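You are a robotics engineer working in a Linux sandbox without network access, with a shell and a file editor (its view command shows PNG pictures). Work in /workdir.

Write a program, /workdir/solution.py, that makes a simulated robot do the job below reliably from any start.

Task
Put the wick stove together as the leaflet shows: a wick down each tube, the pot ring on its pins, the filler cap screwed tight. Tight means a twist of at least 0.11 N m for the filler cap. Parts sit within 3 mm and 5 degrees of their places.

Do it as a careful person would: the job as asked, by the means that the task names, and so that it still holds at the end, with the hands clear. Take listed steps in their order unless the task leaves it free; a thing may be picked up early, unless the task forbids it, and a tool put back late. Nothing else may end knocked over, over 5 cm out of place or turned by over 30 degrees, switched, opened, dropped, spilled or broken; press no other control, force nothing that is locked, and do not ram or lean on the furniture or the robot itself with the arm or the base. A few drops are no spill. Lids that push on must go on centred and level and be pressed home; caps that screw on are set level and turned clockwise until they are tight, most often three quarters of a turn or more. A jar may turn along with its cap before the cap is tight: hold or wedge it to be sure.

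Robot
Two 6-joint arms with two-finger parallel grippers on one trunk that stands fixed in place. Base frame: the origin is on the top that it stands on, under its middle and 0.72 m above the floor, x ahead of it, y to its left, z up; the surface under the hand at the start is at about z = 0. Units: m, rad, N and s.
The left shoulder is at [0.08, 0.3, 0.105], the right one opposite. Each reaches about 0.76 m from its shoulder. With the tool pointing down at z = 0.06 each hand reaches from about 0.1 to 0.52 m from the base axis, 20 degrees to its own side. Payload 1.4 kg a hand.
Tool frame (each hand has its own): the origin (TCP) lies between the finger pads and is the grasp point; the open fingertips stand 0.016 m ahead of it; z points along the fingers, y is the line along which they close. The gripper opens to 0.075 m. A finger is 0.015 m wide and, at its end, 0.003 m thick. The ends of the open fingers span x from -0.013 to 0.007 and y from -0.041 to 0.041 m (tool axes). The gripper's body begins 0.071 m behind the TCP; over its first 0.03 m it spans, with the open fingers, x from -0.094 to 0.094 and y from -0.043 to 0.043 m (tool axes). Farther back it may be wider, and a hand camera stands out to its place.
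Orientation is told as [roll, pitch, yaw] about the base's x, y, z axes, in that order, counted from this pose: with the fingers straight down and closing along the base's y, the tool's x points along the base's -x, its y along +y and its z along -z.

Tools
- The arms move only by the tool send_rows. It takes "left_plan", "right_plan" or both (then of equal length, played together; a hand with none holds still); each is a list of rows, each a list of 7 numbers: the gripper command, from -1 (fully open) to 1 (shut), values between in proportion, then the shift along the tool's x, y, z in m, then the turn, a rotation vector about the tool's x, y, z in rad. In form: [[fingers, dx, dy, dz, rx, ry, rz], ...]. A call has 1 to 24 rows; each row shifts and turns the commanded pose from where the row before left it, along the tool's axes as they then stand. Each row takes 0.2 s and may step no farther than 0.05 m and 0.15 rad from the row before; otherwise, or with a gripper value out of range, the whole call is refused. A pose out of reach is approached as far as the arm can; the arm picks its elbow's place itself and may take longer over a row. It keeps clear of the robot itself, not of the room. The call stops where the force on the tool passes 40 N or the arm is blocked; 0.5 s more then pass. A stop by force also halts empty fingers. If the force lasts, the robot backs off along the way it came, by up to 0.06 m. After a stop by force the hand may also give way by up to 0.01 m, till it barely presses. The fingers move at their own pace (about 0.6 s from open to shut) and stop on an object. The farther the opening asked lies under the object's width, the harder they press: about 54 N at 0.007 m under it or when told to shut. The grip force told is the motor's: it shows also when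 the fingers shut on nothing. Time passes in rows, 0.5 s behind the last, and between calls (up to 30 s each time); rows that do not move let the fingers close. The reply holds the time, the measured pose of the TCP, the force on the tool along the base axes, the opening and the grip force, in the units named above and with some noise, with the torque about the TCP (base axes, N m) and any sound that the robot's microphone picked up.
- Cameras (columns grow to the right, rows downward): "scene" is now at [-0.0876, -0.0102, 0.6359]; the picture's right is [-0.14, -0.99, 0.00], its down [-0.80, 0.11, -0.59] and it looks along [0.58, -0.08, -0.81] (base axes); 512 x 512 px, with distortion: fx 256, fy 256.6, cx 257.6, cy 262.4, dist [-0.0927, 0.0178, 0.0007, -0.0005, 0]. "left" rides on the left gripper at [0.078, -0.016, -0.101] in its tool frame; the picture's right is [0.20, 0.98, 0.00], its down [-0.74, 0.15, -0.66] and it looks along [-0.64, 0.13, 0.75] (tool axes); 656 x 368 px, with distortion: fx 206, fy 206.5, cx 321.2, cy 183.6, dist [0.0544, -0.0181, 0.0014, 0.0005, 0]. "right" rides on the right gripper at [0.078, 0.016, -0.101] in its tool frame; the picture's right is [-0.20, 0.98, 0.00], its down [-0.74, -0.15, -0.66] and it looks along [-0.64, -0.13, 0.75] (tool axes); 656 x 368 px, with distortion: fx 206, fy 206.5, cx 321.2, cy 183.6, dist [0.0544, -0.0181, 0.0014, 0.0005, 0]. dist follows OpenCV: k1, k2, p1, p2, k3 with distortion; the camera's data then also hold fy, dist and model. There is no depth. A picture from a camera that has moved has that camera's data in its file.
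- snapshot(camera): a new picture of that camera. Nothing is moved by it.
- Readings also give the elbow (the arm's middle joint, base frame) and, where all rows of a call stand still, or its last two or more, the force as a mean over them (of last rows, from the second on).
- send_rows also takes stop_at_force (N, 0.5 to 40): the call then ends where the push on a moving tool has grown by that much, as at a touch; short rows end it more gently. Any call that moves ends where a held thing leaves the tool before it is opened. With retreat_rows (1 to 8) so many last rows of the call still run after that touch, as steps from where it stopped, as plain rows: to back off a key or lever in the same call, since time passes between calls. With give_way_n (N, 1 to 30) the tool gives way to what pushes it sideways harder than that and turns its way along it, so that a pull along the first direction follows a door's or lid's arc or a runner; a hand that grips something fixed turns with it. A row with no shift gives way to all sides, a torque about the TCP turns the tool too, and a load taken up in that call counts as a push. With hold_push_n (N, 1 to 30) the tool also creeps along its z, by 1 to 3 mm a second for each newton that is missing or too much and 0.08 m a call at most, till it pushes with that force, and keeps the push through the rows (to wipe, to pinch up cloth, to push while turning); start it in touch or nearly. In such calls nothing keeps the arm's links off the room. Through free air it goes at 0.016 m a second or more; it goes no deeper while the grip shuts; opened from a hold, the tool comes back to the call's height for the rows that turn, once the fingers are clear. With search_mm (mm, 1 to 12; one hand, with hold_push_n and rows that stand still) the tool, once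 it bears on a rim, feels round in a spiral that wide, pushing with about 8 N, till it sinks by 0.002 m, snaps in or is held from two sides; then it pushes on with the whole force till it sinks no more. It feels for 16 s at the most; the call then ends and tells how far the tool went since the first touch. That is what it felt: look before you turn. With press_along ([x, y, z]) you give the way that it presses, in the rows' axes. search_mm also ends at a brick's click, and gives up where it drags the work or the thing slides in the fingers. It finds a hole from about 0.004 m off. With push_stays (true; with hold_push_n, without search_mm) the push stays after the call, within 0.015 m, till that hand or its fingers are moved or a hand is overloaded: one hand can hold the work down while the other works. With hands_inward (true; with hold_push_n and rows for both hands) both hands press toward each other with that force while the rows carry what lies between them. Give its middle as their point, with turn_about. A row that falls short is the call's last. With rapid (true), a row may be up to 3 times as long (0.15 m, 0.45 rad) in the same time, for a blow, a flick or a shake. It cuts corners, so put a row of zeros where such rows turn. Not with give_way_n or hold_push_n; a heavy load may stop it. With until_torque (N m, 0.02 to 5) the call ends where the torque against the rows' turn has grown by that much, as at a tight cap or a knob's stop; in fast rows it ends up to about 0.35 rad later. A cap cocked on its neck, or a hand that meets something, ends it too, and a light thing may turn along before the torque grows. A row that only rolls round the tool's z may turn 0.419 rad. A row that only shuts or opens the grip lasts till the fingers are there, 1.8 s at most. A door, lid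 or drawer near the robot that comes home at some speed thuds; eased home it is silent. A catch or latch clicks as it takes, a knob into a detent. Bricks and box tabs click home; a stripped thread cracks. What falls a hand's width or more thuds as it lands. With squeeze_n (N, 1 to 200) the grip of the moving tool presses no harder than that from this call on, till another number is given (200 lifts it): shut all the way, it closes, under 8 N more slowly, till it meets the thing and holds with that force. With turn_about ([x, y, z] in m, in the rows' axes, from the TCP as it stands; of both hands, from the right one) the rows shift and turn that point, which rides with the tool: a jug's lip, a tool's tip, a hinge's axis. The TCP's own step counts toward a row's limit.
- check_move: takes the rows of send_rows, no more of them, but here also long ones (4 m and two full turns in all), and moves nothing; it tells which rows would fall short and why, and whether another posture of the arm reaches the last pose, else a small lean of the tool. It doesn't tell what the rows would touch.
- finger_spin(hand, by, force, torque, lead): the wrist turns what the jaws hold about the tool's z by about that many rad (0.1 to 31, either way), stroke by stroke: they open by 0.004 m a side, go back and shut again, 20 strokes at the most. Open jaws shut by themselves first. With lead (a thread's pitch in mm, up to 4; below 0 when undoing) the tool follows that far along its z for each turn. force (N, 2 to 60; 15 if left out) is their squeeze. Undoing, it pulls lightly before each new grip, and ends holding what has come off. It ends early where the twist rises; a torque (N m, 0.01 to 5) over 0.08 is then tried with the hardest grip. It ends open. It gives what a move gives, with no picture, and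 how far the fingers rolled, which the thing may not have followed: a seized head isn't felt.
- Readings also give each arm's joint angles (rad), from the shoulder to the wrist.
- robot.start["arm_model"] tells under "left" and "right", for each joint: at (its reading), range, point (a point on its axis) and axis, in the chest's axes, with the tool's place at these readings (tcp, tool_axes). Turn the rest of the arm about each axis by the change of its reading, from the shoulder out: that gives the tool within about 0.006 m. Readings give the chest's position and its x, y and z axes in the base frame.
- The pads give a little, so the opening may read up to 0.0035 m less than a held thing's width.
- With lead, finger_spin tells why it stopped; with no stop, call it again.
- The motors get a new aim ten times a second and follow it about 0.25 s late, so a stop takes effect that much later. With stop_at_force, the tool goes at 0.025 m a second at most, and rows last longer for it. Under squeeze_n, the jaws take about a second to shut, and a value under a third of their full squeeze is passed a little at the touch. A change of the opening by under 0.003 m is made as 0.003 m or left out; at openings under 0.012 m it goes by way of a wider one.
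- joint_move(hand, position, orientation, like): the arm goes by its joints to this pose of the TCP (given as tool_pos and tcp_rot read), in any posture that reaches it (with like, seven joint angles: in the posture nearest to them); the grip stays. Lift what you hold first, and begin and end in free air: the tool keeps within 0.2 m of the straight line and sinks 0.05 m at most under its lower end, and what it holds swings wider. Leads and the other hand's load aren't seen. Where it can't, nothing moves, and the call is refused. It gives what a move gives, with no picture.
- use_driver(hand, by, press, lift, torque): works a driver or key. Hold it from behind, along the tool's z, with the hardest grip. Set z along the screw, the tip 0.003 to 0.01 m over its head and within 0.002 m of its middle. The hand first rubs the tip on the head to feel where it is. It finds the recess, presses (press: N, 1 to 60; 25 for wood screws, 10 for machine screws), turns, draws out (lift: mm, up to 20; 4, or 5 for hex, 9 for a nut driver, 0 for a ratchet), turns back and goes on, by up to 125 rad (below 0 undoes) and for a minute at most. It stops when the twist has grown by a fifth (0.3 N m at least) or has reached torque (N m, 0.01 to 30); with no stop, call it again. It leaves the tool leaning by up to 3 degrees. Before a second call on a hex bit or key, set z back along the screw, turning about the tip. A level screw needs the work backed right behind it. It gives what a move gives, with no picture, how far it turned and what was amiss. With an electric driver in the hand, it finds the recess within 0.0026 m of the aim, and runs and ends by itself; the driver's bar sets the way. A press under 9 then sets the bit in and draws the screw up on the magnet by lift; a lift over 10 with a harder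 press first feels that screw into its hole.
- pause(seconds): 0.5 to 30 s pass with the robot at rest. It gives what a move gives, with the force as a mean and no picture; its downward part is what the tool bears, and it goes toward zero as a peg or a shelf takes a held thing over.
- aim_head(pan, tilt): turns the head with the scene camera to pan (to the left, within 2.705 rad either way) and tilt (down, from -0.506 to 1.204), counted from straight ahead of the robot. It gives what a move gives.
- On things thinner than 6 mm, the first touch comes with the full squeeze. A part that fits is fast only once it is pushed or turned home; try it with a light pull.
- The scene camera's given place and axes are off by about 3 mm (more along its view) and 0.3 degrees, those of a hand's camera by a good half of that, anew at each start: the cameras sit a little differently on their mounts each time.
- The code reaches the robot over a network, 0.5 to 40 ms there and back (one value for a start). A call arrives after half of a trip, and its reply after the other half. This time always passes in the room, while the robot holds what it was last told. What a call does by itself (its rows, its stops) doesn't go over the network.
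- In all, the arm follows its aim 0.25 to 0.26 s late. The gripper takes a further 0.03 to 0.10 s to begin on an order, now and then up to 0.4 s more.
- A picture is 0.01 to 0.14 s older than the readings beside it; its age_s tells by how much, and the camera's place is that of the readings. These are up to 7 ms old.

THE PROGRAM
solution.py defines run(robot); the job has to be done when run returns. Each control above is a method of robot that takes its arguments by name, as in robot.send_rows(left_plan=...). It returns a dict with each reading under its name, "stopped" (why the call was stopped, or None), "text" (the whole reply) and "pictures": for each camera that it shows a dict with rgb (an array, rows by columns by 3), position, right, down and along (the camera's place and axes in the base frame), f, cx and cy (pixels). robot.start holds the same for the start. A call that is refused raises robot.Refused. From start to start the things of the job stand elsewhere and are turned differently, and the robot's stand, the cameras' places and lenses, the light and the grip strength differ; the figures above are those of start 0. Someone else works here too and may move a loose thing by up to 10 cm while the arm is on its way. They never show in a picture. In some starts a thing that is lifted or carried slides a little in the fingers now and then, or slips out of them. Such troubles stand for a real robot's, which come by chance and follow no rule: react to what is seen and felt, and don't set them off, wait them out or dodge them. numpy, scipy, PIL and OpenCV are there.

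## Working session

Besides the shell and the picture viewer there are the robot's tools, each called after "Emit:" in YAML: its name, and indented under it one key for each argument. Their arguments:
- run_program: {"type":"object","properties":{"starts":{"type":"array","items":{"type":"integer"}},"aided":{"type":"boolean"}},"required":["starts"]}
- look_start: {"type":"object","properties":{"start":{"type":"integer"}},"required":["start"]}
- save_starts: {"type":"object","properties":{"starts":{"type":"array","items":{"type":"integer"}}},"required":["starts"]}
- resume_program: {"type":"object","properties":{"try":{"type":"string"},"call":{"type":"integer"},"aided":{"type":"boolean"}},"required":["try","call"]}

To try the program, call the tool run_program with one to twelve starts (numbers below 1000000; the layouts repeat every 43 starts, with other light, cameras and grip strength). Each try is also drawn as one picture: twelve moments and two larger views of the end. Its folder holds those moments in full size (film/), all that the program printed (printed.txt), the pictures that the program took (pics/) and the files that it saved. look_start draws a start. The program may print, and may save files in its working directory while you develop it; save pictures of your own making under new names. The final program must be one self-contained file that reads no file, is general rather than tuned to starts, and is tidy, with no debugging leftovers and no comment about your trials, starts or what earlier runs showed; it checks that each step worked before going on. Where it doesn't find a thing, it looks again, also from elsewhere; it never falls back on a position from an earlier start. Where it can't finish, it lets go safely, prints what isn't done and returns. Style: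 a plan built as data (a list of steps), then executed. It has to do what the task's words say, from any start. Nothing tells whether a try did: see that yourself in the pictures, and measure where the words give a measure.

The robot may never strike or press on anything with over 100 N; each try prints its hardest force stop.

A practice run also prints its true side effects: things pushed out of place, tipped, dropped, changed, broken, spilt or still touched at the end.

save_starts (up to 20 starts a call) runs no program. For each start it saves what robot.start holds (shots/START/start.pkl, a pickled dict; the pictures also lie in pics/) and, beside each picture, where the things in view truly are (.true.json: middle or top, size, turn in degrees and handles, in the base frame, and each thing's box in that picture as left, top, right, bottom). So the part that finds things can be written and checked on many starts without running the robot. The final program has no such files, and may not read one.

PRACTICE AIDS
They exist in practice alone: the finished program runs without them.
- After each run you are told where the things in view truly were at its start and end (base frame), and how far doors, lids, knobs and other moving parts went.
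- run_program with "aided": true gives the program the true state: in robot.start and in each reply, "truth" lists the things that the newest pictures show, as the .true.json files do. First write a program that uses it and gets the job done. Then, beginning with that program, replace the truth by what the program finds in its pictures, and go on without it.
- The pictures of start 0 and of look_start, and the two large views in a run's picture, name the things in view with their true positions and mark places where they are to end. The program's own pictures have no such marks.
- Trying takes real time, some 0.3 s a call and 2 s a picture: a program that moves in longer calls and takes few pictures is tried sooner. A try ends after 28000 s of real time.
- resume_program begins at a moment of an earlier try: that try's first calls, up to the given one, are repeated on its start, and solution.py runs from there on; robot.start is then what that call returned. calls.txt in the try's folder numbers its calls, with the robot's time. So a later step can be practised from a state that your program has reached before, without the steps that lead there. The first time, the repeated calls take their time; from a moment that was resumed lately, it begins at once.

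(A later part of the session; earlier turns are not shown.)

```bash
cd /workdir; cat src/j_* src/l_* src/m_*
```

```text
# ======================================================================================
# Finding things: a shape is tried all over a picture, and its best places in other pictures.
# ======================================================================================

Candidate = namedtuple("Candidate", "evidence witnesses pose")
CELL, MOST_LOOKS = 0.06, 22
STOVE_AREA, AREA_ROUND_BOARD = ((0.15, 0.57), (-0.3, 0.3)), ((-0.3, 0.36), (-0.5, 0.46))


def grid(xs, ys, step):
    """Points at z = 0, about a step apart, that fill a rectangle."""
    xs, ys = (low + spaced(high - low, step)[0] for low, high in (xs, ys))
    return np.array([(x, y, 0.0) for x in xs for y in ys])


def surface(bench, places):
    """The tops of the table, the board and the stove at places in the board's frame."""
    places, sky = carry(bench.board.frame(), places) - UP, bench.board.middle() + 100 * UP
    shares = bench.solids(bench.parts).entry(sky, places)
    return sky + shares[shares < 1, None] * (places[shares < 1] - sky)


def resting(shape, axes, place):
    """The pose in which a shape has its middle over a place and its lowest point on it."""
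    return pose_of(axes, place - axes @ shape.middle * [1, 1, 0] - (shape.hull @ axes[2]).min() * UP)


def guesses(look, shape, rests, cells):
    """Poses, best first, in which a shape resting on one of the cells would have the picture's edges."""
    found, view = [], look.view
    shifts = grid((-CELL / 2, CELL / 2), (-CELL / 2, CELL / 2), 0.004)
    for cell in cells[look.shows(cells + 0.025 * UP)]:
        for axes in rests:
            pose = resting(shape, axes, cell)
            trace = look.picture.trace(view, shape, pose)
            if trace.weights.sum() > 5:
                few = thinned(trace, 60)
                moves = (shifts @ few.slopes[..., :3].reshape(-1, 3).T).reshape(len(shifts), -1, 2)
                scores = look.picture.agreement(few, moves, 2.5) * np.sqrt(trace.weights.sum())
                found.append((scores.max(), shifted(pose, shifts[scores.argmax()])))
    return [pose for _, pose in sorted(found, key=lambda guess: -guess[0])[:8]]


def matches_near(look, shape, poses, doubts):
    """The good fits of a shape that begin at the poses, best first."""
    matches = []
    for pose in poses:
        for share in (1, 0.4):
            leeway = lever(-pose[:3, :3] @ shape.middle) * doubts * share
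            match = fit(look.picture, look.view, shape, pose, leeway @ leeway.T, look.hides)
            pose = match.pose if match else pose
        if is_fair(match):
            matches.append(match)
    return sorted(matches, key=lambda match: -match.evidence)


def cross_check(looks, shape, pose, doubts):
    """Refines a pose in one look after another, and sums up how well they bear it out."""
    leeway = lever(-pose[:3, :3] @ shape.middle) * doubts
    spread, evidence, witnesses = leeway @ leeway.T, 0.0, 0
    for look in looks:
        noise = lever(pose[:3, 3]) @ look.spread @ lever(pose[:3, 3]).T + 4 * SIGHTING_NOISE
        match = fit(look.picture, look.view, shape, pose, spread + noise, look.hides)
        if match is None:
            continue
        evidence += match.evidence
        if is_fair(match):
            pose = nudged(pose, spread @ match.pull)
            spread = spread - spread @ np.linalg.solve(np.eye(6) + match.firmness @ (spread + noise), match.firmness) @ spread
            witnesses += look.close and is_clear(match)
    return Candidate(evidence, witnesses, pose)


def best_candidate(bench, part, looks, cells, seats):
    """Where the looks best show a part: in one of its seats, where it last was, or resting on something."""
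    shape, solids, leads = part.shape, bench.solids([part]), []
    found = [cross_check(looks[::-1], shape, pose, doubt(2, 3)) for pose in [part.frame()] * part.known + seats]
    borne_out = [candidate for candidate in found[part.known:] if candidate.witnesses >= (1 if len(looks) < 3 else 2)]
    if borne_out:
        return max(borne_out, key=lambda candidate: candidate.evidence)
    for look in looks:
        if part not in look.leads:
            look.leads[part] = matches_near(look, shape, guesses(look, shape, part.kind.rests, cells), doubt(5, 8, 6))[:3]
        leads += [(match, look) for match in look.leads[part]]
    for match, first in sorted(leads, key=lambda lead: -lead[0].evidence)[:9]:
        others = sorted(looks, key=lambda look: (look is not first, length(look.view[:3, 3] - match.pose[:3, 3])))
        candidate = cross_check(others, shape, match.pose, doubt(6, 7))
        if abs(solids.distance(carry(candidate.pose, shape.hull)).min()) < 0.006:
            found.append(candidate._replace(evidence=0.9 * candidate.evidence))
    return max(found, key=lambda candidate: candidate.evidence, default=Candidate(0, 0, None))


def right_way_round(bench, part, pose):
    """A plain tube looks alike from both ends. Lying, its foot is taken to point back to where it stood."""
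    if len(part.shape.solids) > 1:
        return pose
    middle = carry(pose, part.shape.middle)
    last = part.frame()[:3, 2] if part.known else (middle - bench.board.middle()) / BOARD_HALF[[0, 1, 0]] ** 2
    return pose if pose[:3, 2] @ (UP + 0.5 * unit(last)) > 0 else turned(pose, np.pi * pose[:3, 0], middle)


def look_at(bench, points, sought, unlike=(), arms=None, near=0.2):
    """Has the hand that can do it best look at the points. Gives the look and its direction."""
    arm, (_, joints) = min(((arm, viewpoint(bench, Room(bench, arm), points, near, unlike, sought)) for arm in arms or bench.arms),
                           key=lambda choice: choice[1][0])
    travel(bench, arm, joints)
    look = Look(bench, arm.camera, bench.look(arm.camera), sought)
    return look, unit(points.mean(axis=0) - look.view[:3, 3])


def least_seen(cells, looks, aims, places):
    """The cells round the one that most needs a look, the more so near the places; None if none does."""
    need = 0.3 ** sum(look.shows(cells + 0.02 * UP) for look in looks if look.close) * np.ones(len(cells))
    for place, _ in aims:
        need *= np.where(np.linalg.norm(cells - place, axis=1) < 0.11, 0.3, 1)
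    need *= (need > 0.1) * (0.2 + sum(np.exp(-np.linalg.norm(cells - place, axis=1) / 0.1) for place in places))
    together = np.linalg.norm(cells[:, None] - cells, axis=2) < 0.11
    chosen = together[(together @ need).argmax()] & (need > 0)
    return cells[chosen] + 0.02 * UP if chosen.any() else None


def search(bench, parts, looks, seats):
    cells, aims = surface(bench, grid(*AREA_ROUND_BOARD, CELL)), []
    for _ in range(MOST_LOOKS):
        points = None
        for part in list(parts):
            best = best_candidate(bench, part, looks, cells, seats)
            hull = None if best.pose is None else carry(best.pose, part.shape.hull)
            if best.witnesses >= 2 and best.evidence > 8:
                part.put(bench.board, right_way_round(bench, part, best.pose), doubt(1.5, 2))
                part.known = True
                parts.remove(part)
            elif points is None and (best.evidence > 4 or best.witnesses or (part.known and not looks)):
                points = hull if sum(length(place - hull.mean(axis=0)) < 0.04 for place, _ in aims) < 3 else None
        if not parts:
            return
        if points is None and all(look.close for look in looks):
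            looks.append(Look(bench, bench.head, bench.look(bench.head), parts))
            continue
        if points is None:
            points = least_seen(cells, looks, aims, [part.middle() for part in parts if part.known])
        if points is None:
            return
        centre = points.mean(axis=0)
        look, ray = look_at(bench, points, parts, [ray for place, ray in aims if length(place - centre) < 0.06])
        looks.append(look)
        aims.append((centre, ray))


def find(bench, parts, looks=(), seats=()):
    """Looks about, with the hands kept high, till each part has shown clearly in two of their pictures."""
    missing, bench.searching = list(parts), True
    try:
        search(bench, missing, list(looks), list(seats))
    finally:
        bench.searching = False
    for part in missing:
        part.known = False


def find_stove(bench):
    """Finds the stove in a picture of the scene, and at first also the board that it stands on."""
    stove, board = bench.stove, bench.board
    look = Look(bench, bench.head, bench.shoot(bench.head), [stove, *bench.parts])
    poses = guesses(look, STOVE, tipped(0, 18), grid(*STOVE_AREA, CELL) + BOARD_TOP * UP)
    matches = matches_near(look, STOVE, poses, doubt(5, 0, 1, 8))
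    if not matches or not is_clear(matches[0]):
        raise Setback("the stove isn't to be seen")
    pose = pose_of(rot_z(yaw_of(matches[0].pose)), [*matches[0].pose[:2, 3], BOARD_TOP])
    stove.put(None, pose, doubt(8, 0.02, 0.3, 3))
    if not board.known:
        board.put(None, pose @ pose_of(None, -STOVE_ON_BOARD), doubt(10, 0.02, 0.3, 3))
    stove.known = board.known = True
    for thing in (stove, board):
        bench.sight(look.picture, bench.head, thing)


def hole_of(bench, wick):
    return bench.board.frame() @ pose_of(None, WICK_HOLES[bench.parts.index(wick)])


def survey(bench):
    """Finds everything. On the way each hand sees the stove from several sides, which shows how its readings are off."""
    if not bench.stove.known:
        for arm in bench.arms:
            arm.glide(turned(shifted(arm.tool, 0.06 * UP), [0, -0.25, 0]), pace=0.025)
        find_stove(bench)
    points = carry(bench.stove.frame(), np.r_[TUBE_PLACES + 1.02 * PLATE_TOP * UP, 0.9 * POST_PLACES + PIN_SHOULDER * UP])
    looks = []
    for arm in bench.arms:
        rays = []
        for near in (0.3, 0.26, 0.23, 0.21):
            look, ray = look_at(bench, points, [], rays, [arm], near)
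            looks.append(look)
            rays.append(ray)
        park(bench, arm)
    for wick in bench.parts[:len(WICK_HOLES)]:
        wick.put(bench.board, hole_of(bench, wick), doubt(0.6, 1, 0.3, 0))
        wick.known = True
    looks = looks[2:4] + looks[6:] + [Look(bench, bench.head, bench.look(bench.head), [])]
    find(bench, [part for part in bench.parts if not part.known], looks)
# ======================================================================================
# The plan, in the leaflet's order.
# ======================================================================================

# The seat is where the part's origin belongs in the stove's frame. Then come three heights over it:
# where the way straight down begins, where the part meets the stove, and where it is let go or,
# if it takes a twist (N m), where its thread begins.
Step = namedtuple("Step", "name seat rise entry release twist", defaults=(0.0, 0.0))
PLAN = [Step("wick", place + 0.05 * UP, 0.068, 0.041, 0.008) for place in TUBE_PLACES] + [
    Step("inner sleeve", PLATE_TOP * UP, 0.032, 0.0075),
    Step("flame spreader", (PLATE_TOP + 0.0695) * UP, 0.03, 0.0055),
    Step("wind shield", PLATE_TOP * UP, 0.115, 0.006),
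    Step("outer sleeve", PLATE_TOP * UP, 0.11, 0.006),
    Step("pot ring", PIN_SHOULDER * UP, 0.04, 0.0125),
    Step("filler cap", NECK_PLACE + 0.058 * UP, 0.036, 0.0095, 0.006, twist=0.11),
]
# ======================================================================================
# Carrying out the plan.
# ======================================================================================

ATTEMPTS, PLACE_TOLERANCE, TILT_TOLERANCE = 7, 0.003, 5 * DEG


def is_seated(bench, part, step, leeway=0.0):
    side, up, tilt = off_seat(bench, part, step)
    return side < PLACE_TOLERANCE + 0.001 and -PLACE_TOLERANCE < up < PLACE_TOLERANCE + leeway and tilt < TILT_TOLERANCE


def locate(bench, part, step):
    find(bench, [part], seats=[seat_of(bench, step)] + ([hole_of(bench, part)] if part.shape is WICK else []))
    if not part.known:
        raise Setback(f"the {part.name} isn't to be found")


def fetch(bench, part, step):
    """Takes a part in a hold that suits its seat; if there is none, it is first laid down another way."""
    moves = seatings(bench, part, step)
    for _ in range(3):
        move = best_move(bench, part, part.frame(), moves)
        if move.cost < 8:
            break
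        detour = best_detour(bench, part, takings_of(bench, part), moves)
        if detour.cost >= move.cost:
            break
        park(bench, detour.arm.partner)
        take(bench, part, detour)
        lay_down(bench, detour.arm, detour.setting)
        locate(bench, part, step)
    else:
        move = best_move(bench, part, part.frame(), moves)
    if move.arm is None:
        raise Setback(f"no hand can take the {part.name}")
    post_watch(bench, part, step, move)
    take(bench, part, move)
    return move


def go_on_holding(bench, part, step):
    """The move for a part that is still in the hand after a setback; if its hold no longer suits, it is put down."""
    arm = part.parent
    part.loosen(2 * SLID_IN_HAND)
    bench.sees(arm.camera, part)
    arm.hold = hold_now(arm)
    setting = setting_stance(Room(bench, arm, [part], NO_BALLS), bench, part, step, arm.hold)
    if setting.tool is None:
        put_aside(bench, arm, seatings(bench, part, step))
        raise Setback(f"the {part.name} has slid in the fingers")
    move = Move(setting.cost, arm, arm.hold, None, setting.tool)
    post_watch(bench, part, step, move)
    return move


def confirm(bench, part, step):
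    """Looks whether a part that was let go sits in its place, and if in doubt looks from elsewhere."""
    bench.stove.loosen(doubt(0.7, 0, 0, 0.4))
    part.put(bench.stove, seat_of(bench, step), doubt(1, 1.5, 2, 0.5))
    if not (any([bench.sees(arm.camera, part) for arm in bench.arms]) and is_seated(bench, part, step)):
        locate(bench, part, step)
        if not is_seated(bench, part, step):
            raise Setback(f"the {part.name} doesn't sit in its place")


def fit_part(bench, part, step, at_once):
    """One attempt at a step, from whatever state the part is in."""
    if not part.held() and not at_once:
        locate(bench, part, step)
    if part.held() or not is_seated(bench, part, step, step.release * bool(step.twist)):
        move = go_on_holding(bench, part, step) if part.held() else fetch(bench, part, step)
        set_down(bench, part, step, move)
        if step.twist:
            start_thread(bench, move.arm, part, step)
        let_go(bench, move.arm)
    if step.twist:
        screw_tight(bench, part, step)
    confirm(bench, part, step)


def recover(bench):
    """Opens a hand that holds nothing, and finds the stove again if it has been moved."""
    for arm in bench.arms:
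        if arm.fingers == SHUT and not (arm.load and arm.grips()):
            release(bench, arm)
    if bench.stove.known and bench.sight(bench.shoot(bench.head), bench.head, bench.stove, PUSHED) is False:
        find_stove(bench)


def persist(bench, attempt):
    """Makes attempts, told whether they are the first, till one succeeds."""
    for count in range(ATTEMPTS):
        try:
            if count:
                recover(bench)
            attempt(count == 0)
            return True
        except Setback as setback:
            print(f"setback: {setback}")
    return False


def carry_out(bench, step, loose):
    part = next(part for part in loose if part.name == step.name)
    loose.remove(part)
    if not persist(bench, lambda first: fit_part(bench, part, step, at_once=first and step.name == "wick")):
        return False
    part.ride(bench.stove)
    return True


def clear_hands(bench):
    for arm in sorted(bench.arms, key=lambda arm: not arm.load):
        if arm.load:
            put_aside(bench, arm)
    for arm in sorted(bench.arms, key=lambda arm: -arm.tool[2, 3]):
        park(bench, arm)


def run(robot):
    bench = Bench(robot)
    to_do, loose = list(PLAN), list(bench.parts)
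    if persist(bench, lambda _: survey(bench)):
        while to_do and carry_out(bench, to_do[0], loose):
            to_do.pop(0)
    if bench.stove.known:
        persist(bench, lambda _: clear_hands(bench))
    print("not done: " + ", ".join(step.name for step in to_do) if to_do else "the stove is put together")
```

```bash
cd /workdir; cat src/e_* src/f_*; cat dev/hooks.py; cat dev/tr.sh dev/build.sh dev/clr.py dev/fake.py
```

```text
# ======================================================================================
# Vision: laying a shape's edges onto those in a picture.
# ======================================================================================

Trace = namedtuple("Trace", "pixels normals looks weights slopes")
Match = namedtuple("Match", "pose pull firmness score extent evidence")
CHANCE_SCORE, CLEAR_SCORE, EDGE_NOISE = 0.3, 0.43, 1.0


def likeness(rgb):
    """One value for each look. Their differences don't depend on the light's strength or colour."""
    r, g, b = np.moveaxis(np.log(np.maximum(rgb, 0) + 8), -1, 0)
    grey, light = -2 * np.abs(r - b), (r + g + b) / 3
    return np.stack([-np.maximum(np.maximum(r, g), b), (g + b) / 2 - r, r - g, g - b, -b, b,
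                     grey, r + g - b, grey - light, light, light], -1)


class Picture:
    def __init__(self, shot):
        axes = Rotation.from_matrix(np.c_[shot["right"], shot["down"], shot["along"]]).as_matrix()
        self.told = pose_of(axes, shot["position"])
        self.rgb = cv2.GaussianBlur(np.asarray(shot["rgb"], np.float32), (0, 0), 0.6)
        self.focal, self.centre = np.array([shot["f"], shot["fy"]]), np.array([shot["cx"], shot["cy"]]) - 0.5
        self.bend = shot["dist"]
        self.level, self.maps = np.median(likeness(self.rgb[::4, ::4])[..., CORD]), {}

    def pixels(self, camera, points):
        """Where points show; NaN for those that lie outside the picture."""
        seen = carry(inverse(camera), points)
        x, y = np.moveaxis(seen[..., :2] / np.maximum(seen[..., 2:], 1e-6), -1, 0)
        k1, k2, p1, p2, _ = self.bend
        r2 = x * x + y * y
        scale = 1 + k1 * r2 + k2 * r2 * r2
        pixels = self.centre + self.focal * np.stack([x * scale + 2 * p1 * x * y + p2 * (r2 + 2 * x * x),
                                                      y * scale + 2 * p2 * x * y + p1 * (r2 + 2 * y * y)], -1)
        inside = (r2 < 3.6) & (pixels > 3).all(axis=-1) & (pixels < np.array(self.rgb.shape[1::-1]) - 4).all(axis=-1)
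        return np.where(inside[..., None], pixels, np.nan)

    def trace(self, camera, shape, pose, hides=None):
        """A shape's visible edges, and how their pixels move with a small step of its pose."""
        points, along, outward, looks = shape.edges(carry(inverse(pose), camera[:3, 3]))
        points = carry(pose, points)
        around = self.pixels(camera, points[:, None] + 1e-4 * np.eye(4, 3, -1))
        seen = ~np.isnan(around).any(axis=(1, 2))
        if hides:
            seen[seen] = ~hides(points[seen])
        points, looks, pixels = points[seen], looks[seen], around[seen, 0]
        slopes = (around[seen, 1:] - around[seen, :1]).transpose(0, 2, 1) / 1e-4
        along, outward = (np.einsum("nij,nj->ni", slopes @ pose[:3, :3], vectors[seen]) for vectors in (along, outward))
        normals = unit(along[:, ::-1] * [1, -1])
        normals *= np.where((normals * outward).sum(axis=1) < 0, -1, 1)[:, None]
        slopes = np.concatenate([slopes, np.cross((points - pose[:3, 3])[:, None], slopes)], axis=2)
        return Trace(pixels, normals, looks, np.minimum(np.linalg.norm(along, axis=1) / 3, 1), slopes)

    def agreement(self, trace, moves, blur):
        """For each set of moves of a trace's pixels, how much edge of the right look lies under it."""
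        if blur not in self.maps:
            self.maps[blur] = likeness(cv2.GaussianBlur(self.rgb, (0, 0), 0.6 * blur)).astype(np.float16)
        height, width = self.rgb.shape[:2]
        sides = []
        for side in (-blur, blur):
            spots = (trace.pixels + side * trace.normals + 0.5 + moves).astype(np.int32)
            sides.append(self.maps[blur][spots[..., 1].clip(0, height - 1), spots[..., 0].clip(0, width - 1), trace.looks])
        contrasts = np.subtract(*sides, dtype=np.float32)
        return np.tanh(np.where(trace.looks >= ANY, np.abs(contrasts), contrasts) / 0.4) @ trace.weights

    def edges_across(self, trace, reach):
        """How far out along each normal the picture's edges lie, and how well they have the look."""
        steps = np.arange(-reach - 2.5, reach + 2.6, 0.5)
        profile = 0
        for aside in (-1, 0, 1):
            line = trace.pixels + aside * trace.normals[:, ::-1] * [1, -1]
            spots = (line[:, None] + steps[:, None] * trace.normals[:, None]).astype(np.float32)
            profile = profile + cv2.remap(self.rgb, spots, None, cv2.INTER_CUBIC, borderMode=cv2.BORDER_REPLICATE) / 3
        rise = np.linalg.norm(profile[:, 5:-3] - profile[:, 3:-5], axis=-1)
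        before, here, after = rise[:, :-2], rise[:, 1:-1], rise[:, 2:]
        offsets = steps[5:-5] + np.clip(0.25 * (before - after) / np.minimum(before - 2 * here + after, -1e-6), -1, 1)
        values = likeness(profile)
        contrasts = values[:, 2:-8] - values[:, 8:-2]
        contrasts[..., ANY] = np.abs(contrasts[..., [DARK, PALE, ANY]]).max(axis=-1)
        contrasts[..., CORD] = contrasts[..., ANY] * np.interp(values[:, 2:-8, CORD] - self.level, [-0.9, -0.5], [0, 1])
        contrasts[..., STEEL] = np.maximum(contrasts[..., ANY], contrasts[..., GREY])
        clear = np.maximum(contrasts[np.arange(len(profile)), :, trace.looks] - 0.03, 0)
        return offsets, ((here >= before) & (here > after)) * np.tanh(clear / 0.2) * np.tanh(here / 5)


def thinned(trace, count):
    keep = np.unique(np.linspace(0, len(trace.looks) - 1, count).astype(int))
    trace = Trace(*(column[keep] for column in trace))
    return trace._replace(weights=trace.weights / trace.weights.sum())


def likely_steps(picture, trace, spread):
    """The few steps, within a spread, after which the edges lie best; found by a narrowing random search."""
    values, vectors = np.linalg.eigh(spread)
    root = vectors * np.sqrt(np.maximum(values, 0))
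    trace = thinned(trace, 90)
    slopes = (trace.slopes @ root).astype(np.float32)
    sway = np.sqrt((slopes ** 2).sum(axis=1).mean(axis=0))
    if length(sway) < 1.5:
        return [np.zeros(6)]
    tries = RANDOM.normal(size=(int(np.clip(250 * length(sway), 600, 4000)), 6))
    for blur, keep in ((4, 80), (2.5, 40), (1.5, 20), (1.5, 20)):
        moves = (tries.astype(np.float32) @ slopes.reshape(-1, 6).T).reshape(len(tries), -1, 2)
        best = tries[np.argsort(0.004 * (tries ** 2).sum(axis=1) - picture.agreement(trace, moves, blur))[:keep]]
        tries = np.r_[best, np.repeat(best, 16, axis=0)
                      + RANDOM.normal(size=(16 * keep, 6)) * np.minimum(0.5 * blur / (sway + 1e-9), 0.5)]
    picked = [best[0]]
    for step in best:
        if len(picked) < 3 and all(length((step - other) * sway) > 3 for other in picked):
            picked.append(step)
    return [root @ step for step in picked]


def polish(picture, trace_at, pose, spread, step):
    """Draws the edges onto the picture's from a first step on, held by the spread about the pose."""
    for width in (3.0, 2.0, 1.4, 1.0, 0.9, 0.8):
        trace = trace_at(nudged(pose, step))
        if trace.weights.sum() < 3:
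            return None
        offsets, strengths = picture.edges_across(trace, np.ceil(2 * width))
        strengths = strengths * np.exp(-0.5 * (offsets / width) ** 2)
        offsets = offsets[np.arange(len(offsets)), strengths.argmax(axis=1)]
        weights = strengths.max(axis=1) * trace.weights
        slopes = np.einsum("ni,nij->nj", trace.normals, trace.slopes)
        firmness = (slopes.T * weights) @ slopes / EDGE_NOISE ** 2
        pull = np.linalg.solve(np.eye(6) + firmness @ spread, (slopes.T * weights) @ offsets / EDGE_NOISE ** 2 + firmness @ step)
        step = spread @ pull
    extent, worth = trace.weights.sum(), weights.sum() - 0.4 * pull @ step
    return Match(nudged(pose, step), pull, firmness, worth / extent, extent, worth - CHANCE_SCORE * extent)


def is_fair(match):
    """Whether a match is better than chance; the less outline shows, the better it has to lie."""
    return match is not None and match.score > CHANCE_SCORE + 2.5 / match.extent


def is_clear(match):
    return match is not None and match.score > CLEAR_SCORE + 3 / match.extent


def fit(picture, camera, shape, pose, spread, hides):
    """The best match of a shape that is expected at a pose, with that covariance; None if out of sight."""
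    def trace_at(where):
        return picture.trace(camera, shape, where, hides)

    trace = trace_at(pose)
    if trace.weights.sum() < 3:
        return None
    matches = [polish(picture, trace_at, pose, spread, step) for step in likely_steps(picture, trace, spread)]
    return max(filter(None, matches), default=None, key=lambda match: match.evidence)
# ======================================================================================
# Belief. The arms and cameras aren't quite where they are read, so one Kalman filter
# learns their errors together with the poses of the things.
# ======================================================================================


def doubt(shift, turn, lift=None, spin=None):
    """Standard deviations of a pose: mm sideways, degrees of tilt, mm upward, degrees about z."""
    return np.r_[1e-3 * np.array([shift, shift, shift if lift is None else lift]),
                 DEG * np.array([turn, turn, turn if spin is None else spin])]


SIGHTING_NOISE = np.diag(doubt(0.25, 0.18) ** 2)


class Belief:
    def __init__(self):
        self.spread = np.zeros((0, 0))
        self.members = []

    def enrol(self, member, doubts):
        self.members.append(member)
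        self.spread = block_diag(self.spread, np.diag(doubts ** 2))
        return slice(len(self.spread) - len(doubts), len(self.spread))

    def loosen(self, slot, leeway, keep=1.0):
        self.spread[slot] *= np.reshape(keep, (-1, 1))
        self.spread[:, slot] *= keep
        self.spread[slot, slot] += leeway @ leeway.T

    def spread_of(self, slopes):
        return slopes @ self.spread @ slopes.T + SIGHTING_NOISE

    def learn(self, slopes, match):
        gain = self.spread @ slopes.T
        change = gain @ match.pull
        self.spread -= gain @ np.linalg.solve(np.eye(6) + match.firmness @ self.spread_of(slopes), match.firmness) @ gain.T
        self.spread = (self.spread + self.spread.T) / 2
        for member in self.members:
            member.correct(change[member.slot])

    def insist(self, slopes, step, doubts):
        """Learns that what the slopes tell of is off by a step, give or take the doubts."""
        firmness = np.diag(doubts ** -2)
        pull = np.linalg.solve(np.eye(6) + firmness @ self.spread_of(slopes), firmness @ step)
        self.learn(slopes, Match(None, pull, firmness, 1, 0, 0))


class Body:
    """Something with an uncertain pose that rides on a parent, or on the robot's base."""

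    def __init__(self, belief, parent, pose, doubts):
        self.belief, self.parent, self.pose = belief, parent, pose
        self.slot = belief.enrol(self, doubts)

    def parent_frame(self):
        return self.parent.frame() if self.parent else np.eye(4)

    def frame(self):
        return self.parent_frame() @ self.pose

    def sway(self, at):
        """How each error in the belief moves the body, as a step about a point."""
        slopes = self.parent.sway(at) if self.parent else np.zeros((6, len(self.belief.spread)))
        axes = self.parent_frame()[:3, :3]
        slopes[:, self.slot] += lever(at - self.frame()[:3, 3]) @ block_diag(axes, axes)
        return slopes

    def correct(self, step):
        self.pose = nudged(self.pose, step)

    def leeway(self, doubts):
        return np.diag(doubts)

    def loosen(self, doubts):
        self.belief.loosen(self.slot, self.leeway(doubts))

    def put(self, parent, frame, doubts):
        """Forgets what was known, and takes the body to be at a frame."""
        self.parent = parent
        self.pose = inverse(self.parent_frame()) @ frame
        self.belief.loosen(self.slot, self.leeway(doubts), keep=0.0)

    def ride(self, parent):
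        """Changes the parent and keeps what is known."""
        frame = self.frame()
        slopes = self.sway(frame[:3, 3]) - parent.sway(frame[:3, 3])
        self.parent, self.pose = parent, inverse(parent.frame()) @ frame
        back = parent.frame()[:3, :3].T
        change = np.eye(len(self.belief.spread))
        change[self.slot] = block_diag(back, back) @ slopes
        self.belief.spread = change @ self.belief.spread @ change.T


class Thing(Body):
    def __init__(self, belief, name, shape, kind=None):
        super().__init__(belief, None, np.eye(4), doubt(0, 0))
        self.name, self.shape, self.kind, self.known = name, shape, kind, False

    def held(self):
        return isinstance(self.parent, Arm)

    def leeway(self, doubts):
        """The steps that it may have made. It turns about its middle, or about where it is pinched."""
        pivot = self.parent.hold.grip.ahead * UP if self.held() else carry(self.pose, self.shape.middle)
        return lever(self.pose[:3, 3] - pivot) * doubts

    def middle(self):
        return carry(self.frame(), self.shape.middle)

    def hull(self):
        return carry(self.frame(), self.shape.hull)


# ------------------------------------------------------------------ dev hooks
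import pickle as _pk, time as _time, traceback as _tb
np.set_printoptions(precision=4, suppress=True, linewidth=220)
_LOG = []
_OUT = []
_print = print
def print(*a, loud=True):
    line = f"[{_P.n} t={_P.t:.0f}] " + " ".join(map(str, a))
    _OUT.append(line)
    if loud: _print(line)
def _note(*a): print(*a, loud=False)
def _mm(d): return f"{(np.asarray(d[:3])*1000).round(1)} {(np.asarray(d[3:])/DEG).round(1)}"
class _P:
    n = 0; t = 0; truth = None; last = None; bench = None
    def __init__(s, robot): s.robot = robot; s.start = robot.start; s.Refused = robot.Refused; _P.truth = robot.start.get("truth")
    def __getattr__(s, name):
        def call(**k):
            _P.n += 1
            r = getattr(s.robot, name)(**k)
            _P.t = r.get("time", _P.t)
            if r.get("truth"): _P.truth = r["truth"]
            if name != "snapshot":
                _P.last = r
                hs = [h for h in SIDES if h + "_plan" in k or k.get("hand") == h]
                for h in hs:
                    _note(f"   {name} {h} rows={len(k.get(h+'_plan',()))} p={np.array(r[h+'_tool_pos'])} F={r[h+'_force']} T={r[h+'_wrist_torque']} w={r[h+'_gripper_width']} g={r[h+'_gripper_force']}",
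                          {a: b for a, b in k.items() if 'plan' not in a} or "", r["stopped"] or "", [l for l in r["text"].split("\n") if not l.startswith(("time", "left_", "right_", "chest", "head", "left joints", "right joints"))] or "")
            return r
        return call
_sight = Bench.sight
def _sight_logged(bench, picture, camera, thing, *a, **k):
    before = thing.frame(); cam0 = camera.frame(); _FITS.clear()
    res = _sight(bench, picture, camera, thing, *a, **k)
    rel = gap(inverse(cam0) @ before, inverse(camera.frame()) @ thing.frame())
    who = "scene" if camera is bench.head else camera.parent.side
    _note(f"      see {who} {thing.name}: {res} " + " ".join(f"{m.score:.2f}/{m.extent:.0f}" for m in _FITS[:4] if m) + f" moved {length(rel[:3])*1000:.1f}mm {length(rel[3:])/DEG:.1f}deg")
    if _P.truth and res and thing.kind:
        m = thing.middle() + (thing.frame()[:3, :3] @ [0, 0.009, 0] if thing.name == "pot ring" else 0)
        os = [o for o in _P.truth if thing.name in o["name"]]; tank = [o for o in _P.truth if o["name"] == "stove tank"]
        if os:
            o = min(os, key=lambda o: length(m - o["centre"])); off = carry(bench.stove.frame(), [0, -0.021, 0.096]) - tank[0]["centre"] if tank else 0
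            _OUT[-1] += f" | err {((m - o['centre'] - off) * 1000).round(1)} tilt {tilt_of(thing.frame())/DEG:.0f}/{o['tilt']} z {o['foot_top_z']}"
    _LOG.append(dict(n=_P.n, who=who, cam=camera.frame(), name=thing.name, frame=thing.frame(), before=camera.frame() @ inverse(cam0) @ before, res=res,
                     all=[(t.name, t.frame()) for t in bench.things()], balls=np.vstack([a.balls() for a in bench.arms]).astype(np.float32), truth=_P.truth))
    return res
Bench.sight = _sight_logged
_FITS = []
_fit = fit
def fit(*a, **k):
    m = _fit(*a, **k); _FITS.append(m); return m
def _traced(name):
    f = globals()[name]
    def g(*a, **k):
        _note(f"> {name}", *[getattr(x, "name", getattr(x, "side", "")) for x in a]); t = _time.process_time()
        try: return f(*a, **k)
        finally: _note(f"< {name} cpu {_time.process_time()-t:.1f}s")
    globals()[name] = g
for _n in "take set_down let_go post_watch fit_part survey screw_tight start_thread find lay_down put_aside recover confirm park".split():
    if _n in globals(): _traced(_n)
_off = off_seat
def off_seat(bench, part, step):
    r = _off(bench, part, step); _note(f"      off_seat {part.name}: side {r[0]*1000:.1f} up {r[1]*1000:.1f} tilt {r[2]/DEG:.1f}"); return r
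_init = Bench.__init__
def _init2(s, robot): _init(s, robot); _P.bench = s
Bench.__init__ = _init2
_run = run
def run(robot):
    try:
        _run(_P(robot))
    except BaseException:
        print(_tb.format_exc())
    finally:
        b = _P.bench
        for a in b.arms: _note(a.side, "errors", _mm(a.errors[:6]), (a.errors[6:12] / DEG).round(2), "cam", a.camera.pose[:3, 3])
        for t in b.things(): _note(t.name, _mm(gap(b.stove.frame(), t.frame())))
        print("finished; cpu", round(_time.process_time()))
        _pk.dump(_LOG, open("log.pkl", "wb")); open("trace.txt", "w").write("\n".join(_OUT))

_bc = best_candidate
def best_candidate(bench, part, looks, *a):
    c = _bc(bench, part, looks, *a)
    if c.pose is not None: _note(f"      candidate {part.name}: ev {c.evidence:.0f} wit {c.witnesses} at {carry(c.pose, part.shape.middle).round(3)} tilt {tilt_of(c.pose)/DEG:.0f} looks {len(looks)}")
    return c
_take = take
def take(bench, part, move):
    _note(f"  move {part.name} {move.arm.side} cost {move.cost:.1f} lean {np.arctan2(move.hold.pose[0,2],-move.hold.pose[2,2])/DEG:.0f} grip {move.hold.grip.point} from {part.middle().round(3)} tilt {tilt_of(part.frame())/DEG:.0f}")
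    return _take(bench, part, move)
#!/bin/bash
# tr.sh RUN FROM TO [pattern to drop]
awk -v a=$2 -v b=$3 '{n=substr($1,2)+0; if(n>=a && n<=b) print}' /workdir/runs/$1*/trace.txt | grep -vE "${4:-board|see .* stove|^\S+ \S+ <}" | sed -E 's/ +/ /g; s/send_rows //; s/ T=\[[^]]*\]//' | cut -c1-${W:-190}
#!/bin/bash
cd /workdir; python3 - "$@" <<'P'
import glob,sys
t="\n\n".join(open(f).read().strip("\n")+"\n" for f in sorted(glob.glob('src/*.py')))
for n in sys.argv[1:]: t+=open(f'dev/{n}.py').read()
open('solution.py','w').write(t); compile(t,'solution.py','exec'); print(len(t.split("\n")),'lines')
P
from ov import *
run=runs(sys.argv[1]); L=pickle.load(open(run+'/log.pkl','rb')); n=int(sys.argv[2]); dz=float(sys.argv[3]); side=sys.argv[4]
l=[l for l in L if l['n']==n][-1]; b=l['balls']; h=len(b)//2; b=(b[:h] if side=='left' else b[h:])+[0,0,dz,0]
nf=2*len(FINGER_BALLS)
for name,f in l['all']+[('sur',dict(l['all'])['board'])]:
    sol=SURROUNDINGS if name=='sur' else shape_of(name).solids
    for i,s in enumerate(sol):
        d=Solids([(f,[s])]).distance(b[:,:3])-b[:,3]; k=d.argmin()
        if d[k]<0.022: print(name,i,round(d[k]*1000,1),'ball',k-nf,b[k].round(3))
print('palm',len(PALM_BALLS['left']), 'stove',dict(l['all'])['stove'][:3,3])
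from lib import *
SHN={'waxed wick':'wick'}
def truth_frame(o,shape,lying_far=True):
    c=np.array(o['centre']); t=o['tilt']*DEG
    if o['name']=='pot ring': return pose_of(rot_z((o['yaw']+90)*DEG),c-[0,0.009,0.012])
    out=np.array([np.sign(c[0]-0.33),0,0.]); ax=rot(np.cross(UP,out)*t)
    return pose_of(ax,c-ax@shape.middle)
class Fake:
    def __init__(s,k):
        s.start=pickle.load(open(f'shots/{k}/start.pkl','rb')); s.r=dict(s.start); s.n=0; s.rows=0
        s.truth=json.load(open(f'shots/{k}/pics/000_scene.true.json'))['things']
        for c in SIDES: s.truth+=[o for o in json.load(open(f'shots/{k}/pics/000_{c}.true.json'))['things'] if o['name'] not in [t['name'] for t in s.truth]]
        s.T={h:pose_of(Rotation.from_euler('xyz',s.start[h+'_tcp_rot']).as_matrix()@TOOL_DOWN,s.start[h+'_tool_pos']) for h in SIDES}
    def send_rows(s,left_plan=None,right_plan=None,**k):
        h='left' if left_plan else 'right'; s.n+=1
        for r in left_plan or right_plan:
            assert length(r[1:4])<=0.05 and length(r[4:])<=0.15,r
            s.T[h]=s.T[h]@pose_of(rot(r[4:]),r[1:4]); s.rows+=1
        T=s.T[h]; q=joints_for(h,T); s.r[h+'_tool_pos']=T[:3,3]; s.r[h+'_tcp_rot']=Rotation.from_matrix(T[:3,:3]@TOOL_DOWN).as_euler('xyz'); s.r[h+'_joint angles']=np.insert(q,2,0)
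        s.r[h+'_gripper_width']=(1-r[0])/2*0.075 if r[0]<1 else s.width; s.r['stopped']=None; s.r['text']=''; return dict(s.r)
def setup(k):
    robot=Fake(k); bench=Bench(robot); T={o['name']:o for o in robot.truth}
    c=np.array(T['stove tank']['centre'])+[0,0.021,0]; c[2]=0.015
    bench.stove.put(None,pose_of(None,c),doubt(1,0)); bench.board.put(None,pose_of(None,c-STOVE_ON_BOARD),doubt(1,0)); bench.stove.known=bench.board.known=True
    for i,p in enumerate(bench.parts):
        p.known=True
        if p.name=='wick': p.put(bench.board,bench.board.frame()@pose_of(None,WICK_HOLES[i]),doubt(1,0))
        elif p.name in T: p.put(None,truth_frame(T[p.name],p.shape),doubt(1,0))
        else: p.put(None,pose_of(None,[0.25,-0.3-0.06*(p.name=='filler cap'),0.015]),doubt(1,0))
    return robot,bench
def desc(arm,tool):
    z=tool[:3,2]; return f"lean {np.arccos(-z[2])/DEG:.0f} q {arm.joints_for(tool).round(2)}"
if __name__=='__main__':
  for k in map(int,sys.argv[1:]):
    robot,bench=setup(k); bench.searching=False; used=set()
    for step in PLAN:
        part=next(p for p in bench.parts if p.name==step.name and p not in used); used.add(part); t=time.time()
        moves=seatings(bench,part,step); m=best_move(bench,part,part.frame(),moves)
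        if step.twist: print('   sweeps',[(x.arm.side[0],round(np.arctan2(x.hold.pose[0,2],-x.hold.pose[2,2])/DEG),round(x.cost,1)) for x in moves[:12]])
        if m.arm:
            room=Room(bench,m.arm,[part],NO_BALLS); cl=lambda tool,hs:[round(room.clearance(m.arm.joints_for(above(tool,h)),m.hold.grip.opening)*1000) for h in hs]
            t1=time.time(); r0=robot.rows; arm=m.arm; note=''
            try:
                post_watch(bench,part,step,m); arm.hold=m.hold; arm.open(m.hold.grip.opening)
                rise=rise_over(part.shape,part.frame(),m.taking); travel(bench,arm,arm.joints_for(above(m.taking,rise))); arm.glide(m.taking); arm.load=part; part.ride(arm); arm.glide(above(arm.tool,rise))
                travel(bench,arm,arm.joints_for(above(m.setting,step.rise-step.release))); arm.glide(m.setting); let_go(bench,arm)
            except Setback as e: note=str(e); arm.load=None
            if note or len(sys.argv)<4: print(k,step.name,f'{m.cost:.2f}',m.arm.side,'| take',desc(m.arm,m.taking)[:8],'| set',desc(m.arm,m.setting)[:8],f'{t1-t:.1f}s route {time.time()-t1:.1f}s rows {robot.rows-r0}',note)
        else: print(k,step.name,'NONE',part.frame()[:3,3],part.frame()[:3,2],f'{time.time()-t:.1f}s')
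        part.put(bench.stove,seat_of(bench,step),doubt(1,1))
```

```bash
cd /workdir; for k in 4 16 19 34 36; do echo "== $k"; grep -nE "start_thread|screw_tight|cocked|twist on|setback|move filler" runs/023_start$k/trace.txt | grep -v "< " | tail -22 | cut -c1-170; done
```

```text
== 4
952:[376 t=625] setback: the right arm fell short
1008:[397 t=643] setback: the right arm fell short
1051:[409 t=674]   move filler cap right cost 4.2 lean 50 grip (0, 0, 0.011) from [ 0.298 -0.297  0.023] tilt 1
1123:[440 t=712] > start_thread  right filler cap filler cap
1134:[445 t=726] > screw_tight  filler cap filler cap
1159:[460 t=750] twist on the cap: 0.46 N m
== 16
1058:[422 t=758]   move filler cap right cost 4.5 lean -20 grip (0, 0, 0.011) from [ 0.183 -0.186  0.016] tilt 36
1107:[443 t=786] > start_thread  right filler cap filler cap
1119:[449 t=799] > screw_tight  filler cap filler cap
1144:[464 t=823] twist on the cap: 0.35 N m
1172:[472 t=837] setback: the filler cap doesn't sit in its place
1189:[477 t=845] > screw_tight  filler cap filler cap
1214:[492 t=870] twist on the cap: 0.38 N m
1242:[500 t=884] setback: the filler cap doesn't sit in its place
1259:[505 t=894] > screw_tight  filler cap filler cap
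1282:[518 t=916] twist on the cap: 0.39 N m
1312:[528 t=935] setback: the filler cap doesn't sit in its place
1329:[533 t=942] > screw_tight  filler cap filler cap
1354:[548 t=967] twist on the cap: 0.39 N m
== 19
1050:[419 t=755]   move filler cap right cost 5.1 lean 40 grip (0, 0, 0.011) from [ 0.252 -0.375  0.023] tilt 2
1107:[443 t=783] > start_thread  right filler cap filler cap
1116:[447 t=798] setback: the cap is cocked on its thread
1176:[468 t=827] > start_thread  right filler cap filler cap
1187:[473 t=844] > screw_tight  filler cap filler cap
1210:[486 t=866] twist on the cap: 0.36 N m
1239:[495 t=884] setback: the filler cap doesn't sit in its place
1256:[500 t=892] > screw_tight  filler cap filler cap
1280:[514 t=914] twist on the cap: 0.48 N m
1309:[523 t=930] setback: the filler cap doesn't sit in its place
1326:[528 t=938] > screw_tight  filler cap filler cap
1350:[542 t=962] twist on the cap: 0.45 N m
1378:[550 t=973] setback: the filler cap doesn't sit in its place
1395:[555 t=981] > screw_tight  filler cap filler cap
1418:[568 t=1001] twist on the cap: 0.34 N m
== 34
1084:[439 t=719]   move filler cap right cost 5.5 lean 40 grip (0, 0, 0.011) from [ 0.181 -0.101  0.008] tilt 3
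1090:[441 t=730] setback: the right arm fell short
1114:[449 t=761]   move filler cap right cost 4.5 lean 40 grip (0, 0, 0.011) from [ 0.181 -0.101  0.008] tilt 2
1166:[473 t=796] > start_thread  right filler cap filler cap
1175:[477 t=812] setback: the cap is cocked on its thread
1227:[496 t=837] > start_thread  right filler cap filler cap
1237:[501 t=852] setback: the cap is cocked on its thread
1249:[504 t=858] setback: the left arm fell short
1322:[536 t=888] setback: the right arm fell short
1376:[555 t=926] setback: the right arm fell short
1438:[578 t=946] setback: the right arm fell short
== 36
724:[301 t=501] setback: the left arm fell short
1112:[456 t=755]   move filler cap right cost 3.2 lean 40 grip (0, 0, 0.011) from [ 0.185 -0.134  0.017] tilt 38
1161:[477 t=785] > start_thread  right filler cap filler cap
1170:[481 t=801] setback: the cap is cocked on its thread
1213:[497 t=820] > start_thread  right filler cap filler cap
1219:[498 t=822] setback: the left arm fell short
1280:[522 t=843] > start_thread  right filler cap filler cap
1286:[523 t=844] setback: the left arm fell short
1328:[538 t=860] > start_thread  right filler cap filler cap
1337:[542 t=874] setback: the cap is cocked on its thread
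1411:[575 t=907] setback: the right arm fell short
1451:[589 t=919] setback: the right arm fell short
1573:[645 t=976] > start_thread  right filler cap filler cap
1582:[649 t=987] setback: the cap is cocked on its thread
```

```bash
cd /workdir; awk '{n=substr($1,2)+0; if(n>=425 && n<=470) print}' runs/023_start4/trace.txt | grep -vE "board|see .* stove|^\S+ \S+ <" | sed -E 's/ +/ /g; s/send_rows //' | cut -c1-260; ls runs/023_start4 runs/023_start4/film
```

```text
[425 t=699] see left filler cap: True 0.87/17 moved 0.3mm 0.0deg | err [-0.8 1.2 0.1] tilt 0/2 z [0.087, 0.106]
[426 t=701] right rows=3 p=[ 0.3279 -0.0564 0.098 ] F=[0.9, 0.4, -0.5] T=[-0.01, 0.04, 0.01] w=0.0291 g=27.1 
[427 t=701] see right filler cap: True 0.85/31 0.82/31 moved 0.1mm 0.2deg | err [-0.4 0.2 0.4] tilt 0/2 z [0.085, 0.103]
[428 t=701] see left filler cap: True 0.89/18 moved 0.1mm 0.1deg | err [-0.3 0.2 0.4] tilt 0/2 z [0.085, 0.103]
[428 t=701] off_seat filler cap: side 1.0 up 13.0 tilt 0.4
[429 t=703] right rows=4 p=[ 0.3279 -0.0564 0.095 ] F=[1.3, 0.2, 2.1] T=[0.04, 0.0, 0.0] w=0.0291 g=28.1 
[429 t=703] off_seat filler cap: side 1.3 up 10.4 tilt 0.7
[430 t=704] right rows=3 p=[ 0.3279 -0.0562 0.0948] F=[-0.9, -1.8, 3.7] T=[0.02, -0.03, 0.02] w=0.0291 g=27.4 
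[430 t=704] off_seat filler cap: side 1.6 up 10.2 tilt 0.6
[430 t=704] off_seat filler cap: side 1.6 up 10.2 tilt 0.6
[431 t=705] right rows=3 p=[ 0.3258 -0.0567 0.0984] F=[1.1, -0.3, -1.9] T=[0.05, 0.01, 0.04] w=0.0291 g=27.1 
[432 t=705] see right filler cap: True 0.78/31 0.63/30 moved 0.5mm 0.5deg | err [-0.6 1.4 -0.1] tilt 1/3 z [0.085, 0.104]
[433 t=705] see left filler cap: True 0.89/18 moved 0.7mm 0.1deg | err [-0.4 0.7 0.1] tilt 1/3 z [0.085, 0.104]
[433 t=705] off_seat filler cap: side 2.9 up 13.6 tilt 1.1
[434 t=706] right rows=3 p=[ 0.3281 -0.056 0.1015] F=[-0.4, -0.9, -0.1] T=[0.05, 0.01, 0.01] w=0.0291 g=28.5 
[435 t=708] right rows=3 p=[ 0.3287 -0.0564 0.1004] F=[-0.6, -0.8, 0.2] T=[0.01, 0.04, 0.0] w=0.0291 g=27.9 
[436 t=709] right rows=3 p=[ 0.3294 -0.0571 0.1 ] F=[-0.7, 0.5, 0.5] T=[0.01, 0.05, 0.02] w=0.0291 g=27.4 
[437 t=710] right rows=3 p=[ 0.3292 -0.0568 0.0988] F=[0.4, -0.3, 0.6] T=[0.02, 0.02, 0.0] w=0.0291 g=28.0 
[438 t=710] see right filler cap: True 0.80/31 0.80/29 moved 0.1mm 0.2deg | err [-0.8 0.2 0.6] tilt 1/3 z [0.086, 0.105]
[439 t=710] see left filler cap: True 0.89/19 moved 0.2mm 0.1deg | err [-0.8 0.3 0.6] tilt 1/3 z [0.086, 0.105]
[439 t=710] off_seat filler cap: side 0.9 up 14.1 tilt 0.7
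[440 t=712] right rows=4 p=[ 0.3286 -0.0577 0.091 ] F=[1.7, 0.2, 2.8] T=[-0.08, 0.04, 0.02] w=0.0291 g=27.4 
[440 t=712] off_seat filler cap: side 0.7 up 6.3 tilt 0.5
[440 t=712] off_seat filler cap: side 0.7 up 6.3 tilt 0.5
[440 t=712] > start_thread right filler cap filler cap
[440 t=712] > park left
[441 t=716] left rows=18 p=[0.3496 0.2991 0.2198] F=[-1.4, 0.2, -1.1] T=[0.01, -0.03, 0.05] w=0.0182 g=0.0 
[442 t=717] right rows=3 p=[ 0.3285 -0.0576 0.0909] F=[0.7, -1.1, 4.4] T=[-0.02, 0.09, 0.01] w=0.0291 g=27.3 
[443 t=723] right rows=22 p=[ 0.3276 -0.0558 0.0838] F=[-0.4, -2.6, 2.8] T=[-0.13, 0.16, 0.1] w=0.0291 g=27.4 {'until_torque': 0.154} 
[443 t=723] > let_go right
[444 t=724] right rows=2 p=[ 0.3287 -0.0589 0.0824] F=[-0.6, -1.2, -0.3] T=[-0.01, -0.02, -0.03] w=0.0461 g=0.0 
[445 t=726] right rows=6 p=[ 0.3276 -0.0565 0.1203] F=[-0.4, 0.4, -1.0] T=[0.03, -0.02, -0.01] w=0.0461 g=0.0 
[445 t=726] > screw_tight filler cap filler cap
[445 t=726] > park left
[445 t=726] off_seat filler cap: side 1.3 up 6.1 tilt 1.6
[446 t=726] see right filler cap: True 0.91/50 0.93/50 moved 0.9mm 0.4deg | err [ 0.6 1.3 -0.3] tilt 0/0 z [0.078, 0.095]
[447 t=728] right rows=2 p=[ 0.3276 -0.0564 0.1204] F=[0.5, -1.5, -1.1] T=[-0.02, -0.03, -0.01] w=0.0461 g=0.1 
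[448 t=729] right rows=3 p=[ 0.3274 -0.0562 0.1351] F=[-0.2, -0.7, -0.5] T=[0.0, -0.04, 0.0] w=0.0461 g=0.0 
[449 t=735] right rows=24 p=[ 0.3316 -0.0623 0.144 ] F=[-0.3, 0.1, 0.7] T=[-0.04, 0.03, 0.02] w=0.0461 g=0.1 
[450 t=735] see right filler cap: True 0.85/51 0.86/51 moved 0.1mm 0.1deg | err [ 0.6 1.3 -0.2] tilt 0/0 z [0.078, 0.095]
[451 t=736] right rows=4 p=[ 0.3295 -0.0616 0.1264] F=[0.6, -0.5, 1.0] T=[-0.04, 0.03, 0.01] w=0.0461 g=0.0 
[452 t=736] see right filler cap: True 0.86/50 0.87/50 moved 0.1mm 0.1deg | err [ 0.6 1.3 -0.1] tilt 0/0 z [0.078, 0.095]
[453 t=738] right rows=5 p=[ 0.3311 -0.059 0.0956] F=[0.3, 0.4, 0.3] T=[-0.07, 0.01, -0.06] w=0.0461 g=0.1 
[454 t=739] right rows=3 p=[ 0.3297 -0.06 0.0939] F=[0.8, -0.3, 0.0] T=[0.01, 0.03, 0.0] w=0.0461 g=0.0 
[455 t=740] right rows=3 p=[ 0.3295 -0.0599 0.094 ] F=[-0.2, 0.4, -1.3] T=[-0.03, 0.02, -0.02] w=0.0461 g=0.1 
[456 t=742] right rows=3 p=[ 0.3294 -0.0603 0.0947] F=[-0.6, 0.2, -1.2] T=[-0.01, -0.04, 0.0] w=0.0461 g=0.1 
[457 t=743] right rows=4 p=[ 0.3293 -0.06 0.0952] F=[-0.8, -0.9, -0.3] T=[0.13, -0.41, 0.01] w=0.0294 g=57.9 {'squeeze_n': 200} 
[458 t=744] right rows=3 p=[ 0.3294 -0.0602 0.0951] F=[0.5, -0.2, 2.1] T=[0.01, -0.12, 0.06] w=0.0294 g=58.5 
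[459 t=749] right rows=20 p=[ 0.3243 -0.0593 0.0861] F=[0.7, -0.5, 0.0] T=[0.55, -0.17, 0.1] w=0.0294 g=58.2 {'until_torque': 0.154} stopped in row 17 (right hand): the torque grew by the amount asked; the commanded pose is now the measured one ['stopped in ro
[460 t=750] right rows=3 p=[ 0.3242 -0.0591 0.086 ] F=[-2.0, -4.5, -0.5] T=[1.12, -0.89, 0.4] w=0.0294 g=57.9 
[460 t=750] twist on the cap: 0.46 N m
[460 t=750] > let_go right
[461 t=751] right rows=2 p=[ 0.3248 -0.0665 0.0872] F=[0.6, -4.9, 1.9] T=[0.66, 0.04, 0.09] w=0.0461 g=0.1 
[462 t=753] right rows=6 p=[ 0.3257 -0.0607 0.128 ] F=[-0.2, -1.9, -0.7] T=[0.0, -0.03, -0.01] w=0.0464 g=0.0 
[462 t=753] > confirm filler cap filler cap
[463 t=753] see left filler cap: None moved 0.0mm 0.0deg
[464 t=753] see right filler cap: True 0.81/51 0.86/51 moved 4.4mm 0.5deg | err [ 0.6 1.4 -0.4] tilt 1/0 z [0.078, 0.095]
[464 t=753] off_seat filler cap: side 0.9 up 4.2 tilt 0.5
[464 t=753] > find 
[464 t=753] candidate filler cap: ev 0 wit 0 at [ 0.326 -0.044 0.085] tilt 1 looks 0
[465 t=759] right rows=19 p=[ 0.3909 -0.0592 0.1799] F=[-2.0, 0.4, -0.6] T=[-0.04, -0.05, 0.0] w=0.0464 g=0.1 
[466 t=759] candidate filler cap: ev 24 wit 1 at [ 0.326 -0.045 0.084] tilt 2 looks 1
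[467 t=763] right rows=11 p=[ 0.4011 -0.0538 0.2158] F=[1.9, -0.1, 0.1] T=[-0.02, -0.04, 0.05] w=0.0464 g=0.0 
[468 t=763] candidate filler cap: ev 42 wit 2 at [ 0.326 -0.045 0.084] tilt 3 looks 2
[468 t=763] off_seat filler cap: side 0.7 up 2.9 tilt 3.1
[468 t=763] > park right
[469 t=766] right rows=14 p=[ 0.3512 -0.2975 0.2125] F=[-0.1, -0.1, 0.8] T=[0.02, -0.01, 0.0] w=0.0464 g=0.0 
[469 t=766] > park left
[469 t=766] the stove is put together
[469 t=766] left errors [ 4.4 1.2 -0.9] [ 0.1 -1.2 0. ] [-0.37 0.42 0.45 0.29 -1.34 -1.98] cam [ 0.0776 -0.0145 -0.0988]
[469 t=766] right errors [-16.7 0.3 2.6] [-0.2 -0.6 0. ] [ 0.14 0.04 0.57 -4.85 0.57 -0.9 ] cam [ 0.0769 0.0161 -0.1029]
[469 t=766] stove [0. 0. 0.] [0. 0. 0.]
[469 t=766] wick [33. 21. 50.1] [ 0.1 -0.4 0. ]
[469 t=766] wick [-1.8 38.9 50. ] [ 0.1 -0. -0. ]
[469 t=766] wick [-34.9 18.2 49.8] [-0.1 -0.3 -0. ]
[469 t=766] wick [-33.3 -20.9 49.3] [-0.1 0. 0. ]
[469 t=766] wick [ 1.3 -38.8 49.9] [-0.4 0. -0. ]
[469 t=766] wick [ 34.2 -18. 49.2] [ 0.1 0. -0. ]
[469 t=766] inner sleeve [ 1. -0.7 90.7] [-0.1 -0.5 -0. ]
[469 t=766] flame spreader [ 0.9 -0.2 159.3] [-0. 1.1 -0. ]
[469 t=766] wind shield [ 0.9 -0.3 90.9] [-0. -0. -0.]
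[469 t=766] outer sleeve [ 0.5 0.2 91.1] [-0.2 -0.6 -0. ]
[469 t=766] pot ring [ 0.5 0.6 180.5] [-0. 0. -0.1]
[469 t=766] filler cap [ 5.1 -128.1 60.9] [-2.9 -1.1 -0.1]
[469 t=766] finished; cpu 199
runs/023_start4:
calls.txt
film
film.png
log.pkl
pics
printed.txt
solution.py
trace.txt

runs/023_start4/film:
00_0s.png
01_28s.png
02_53s.png
03_128s.png
04_162s.png
05_209s.png
06_265s.png
07_334s.png
08_420s.png
09_555s.png
10_643s.png
11_766s.png
```

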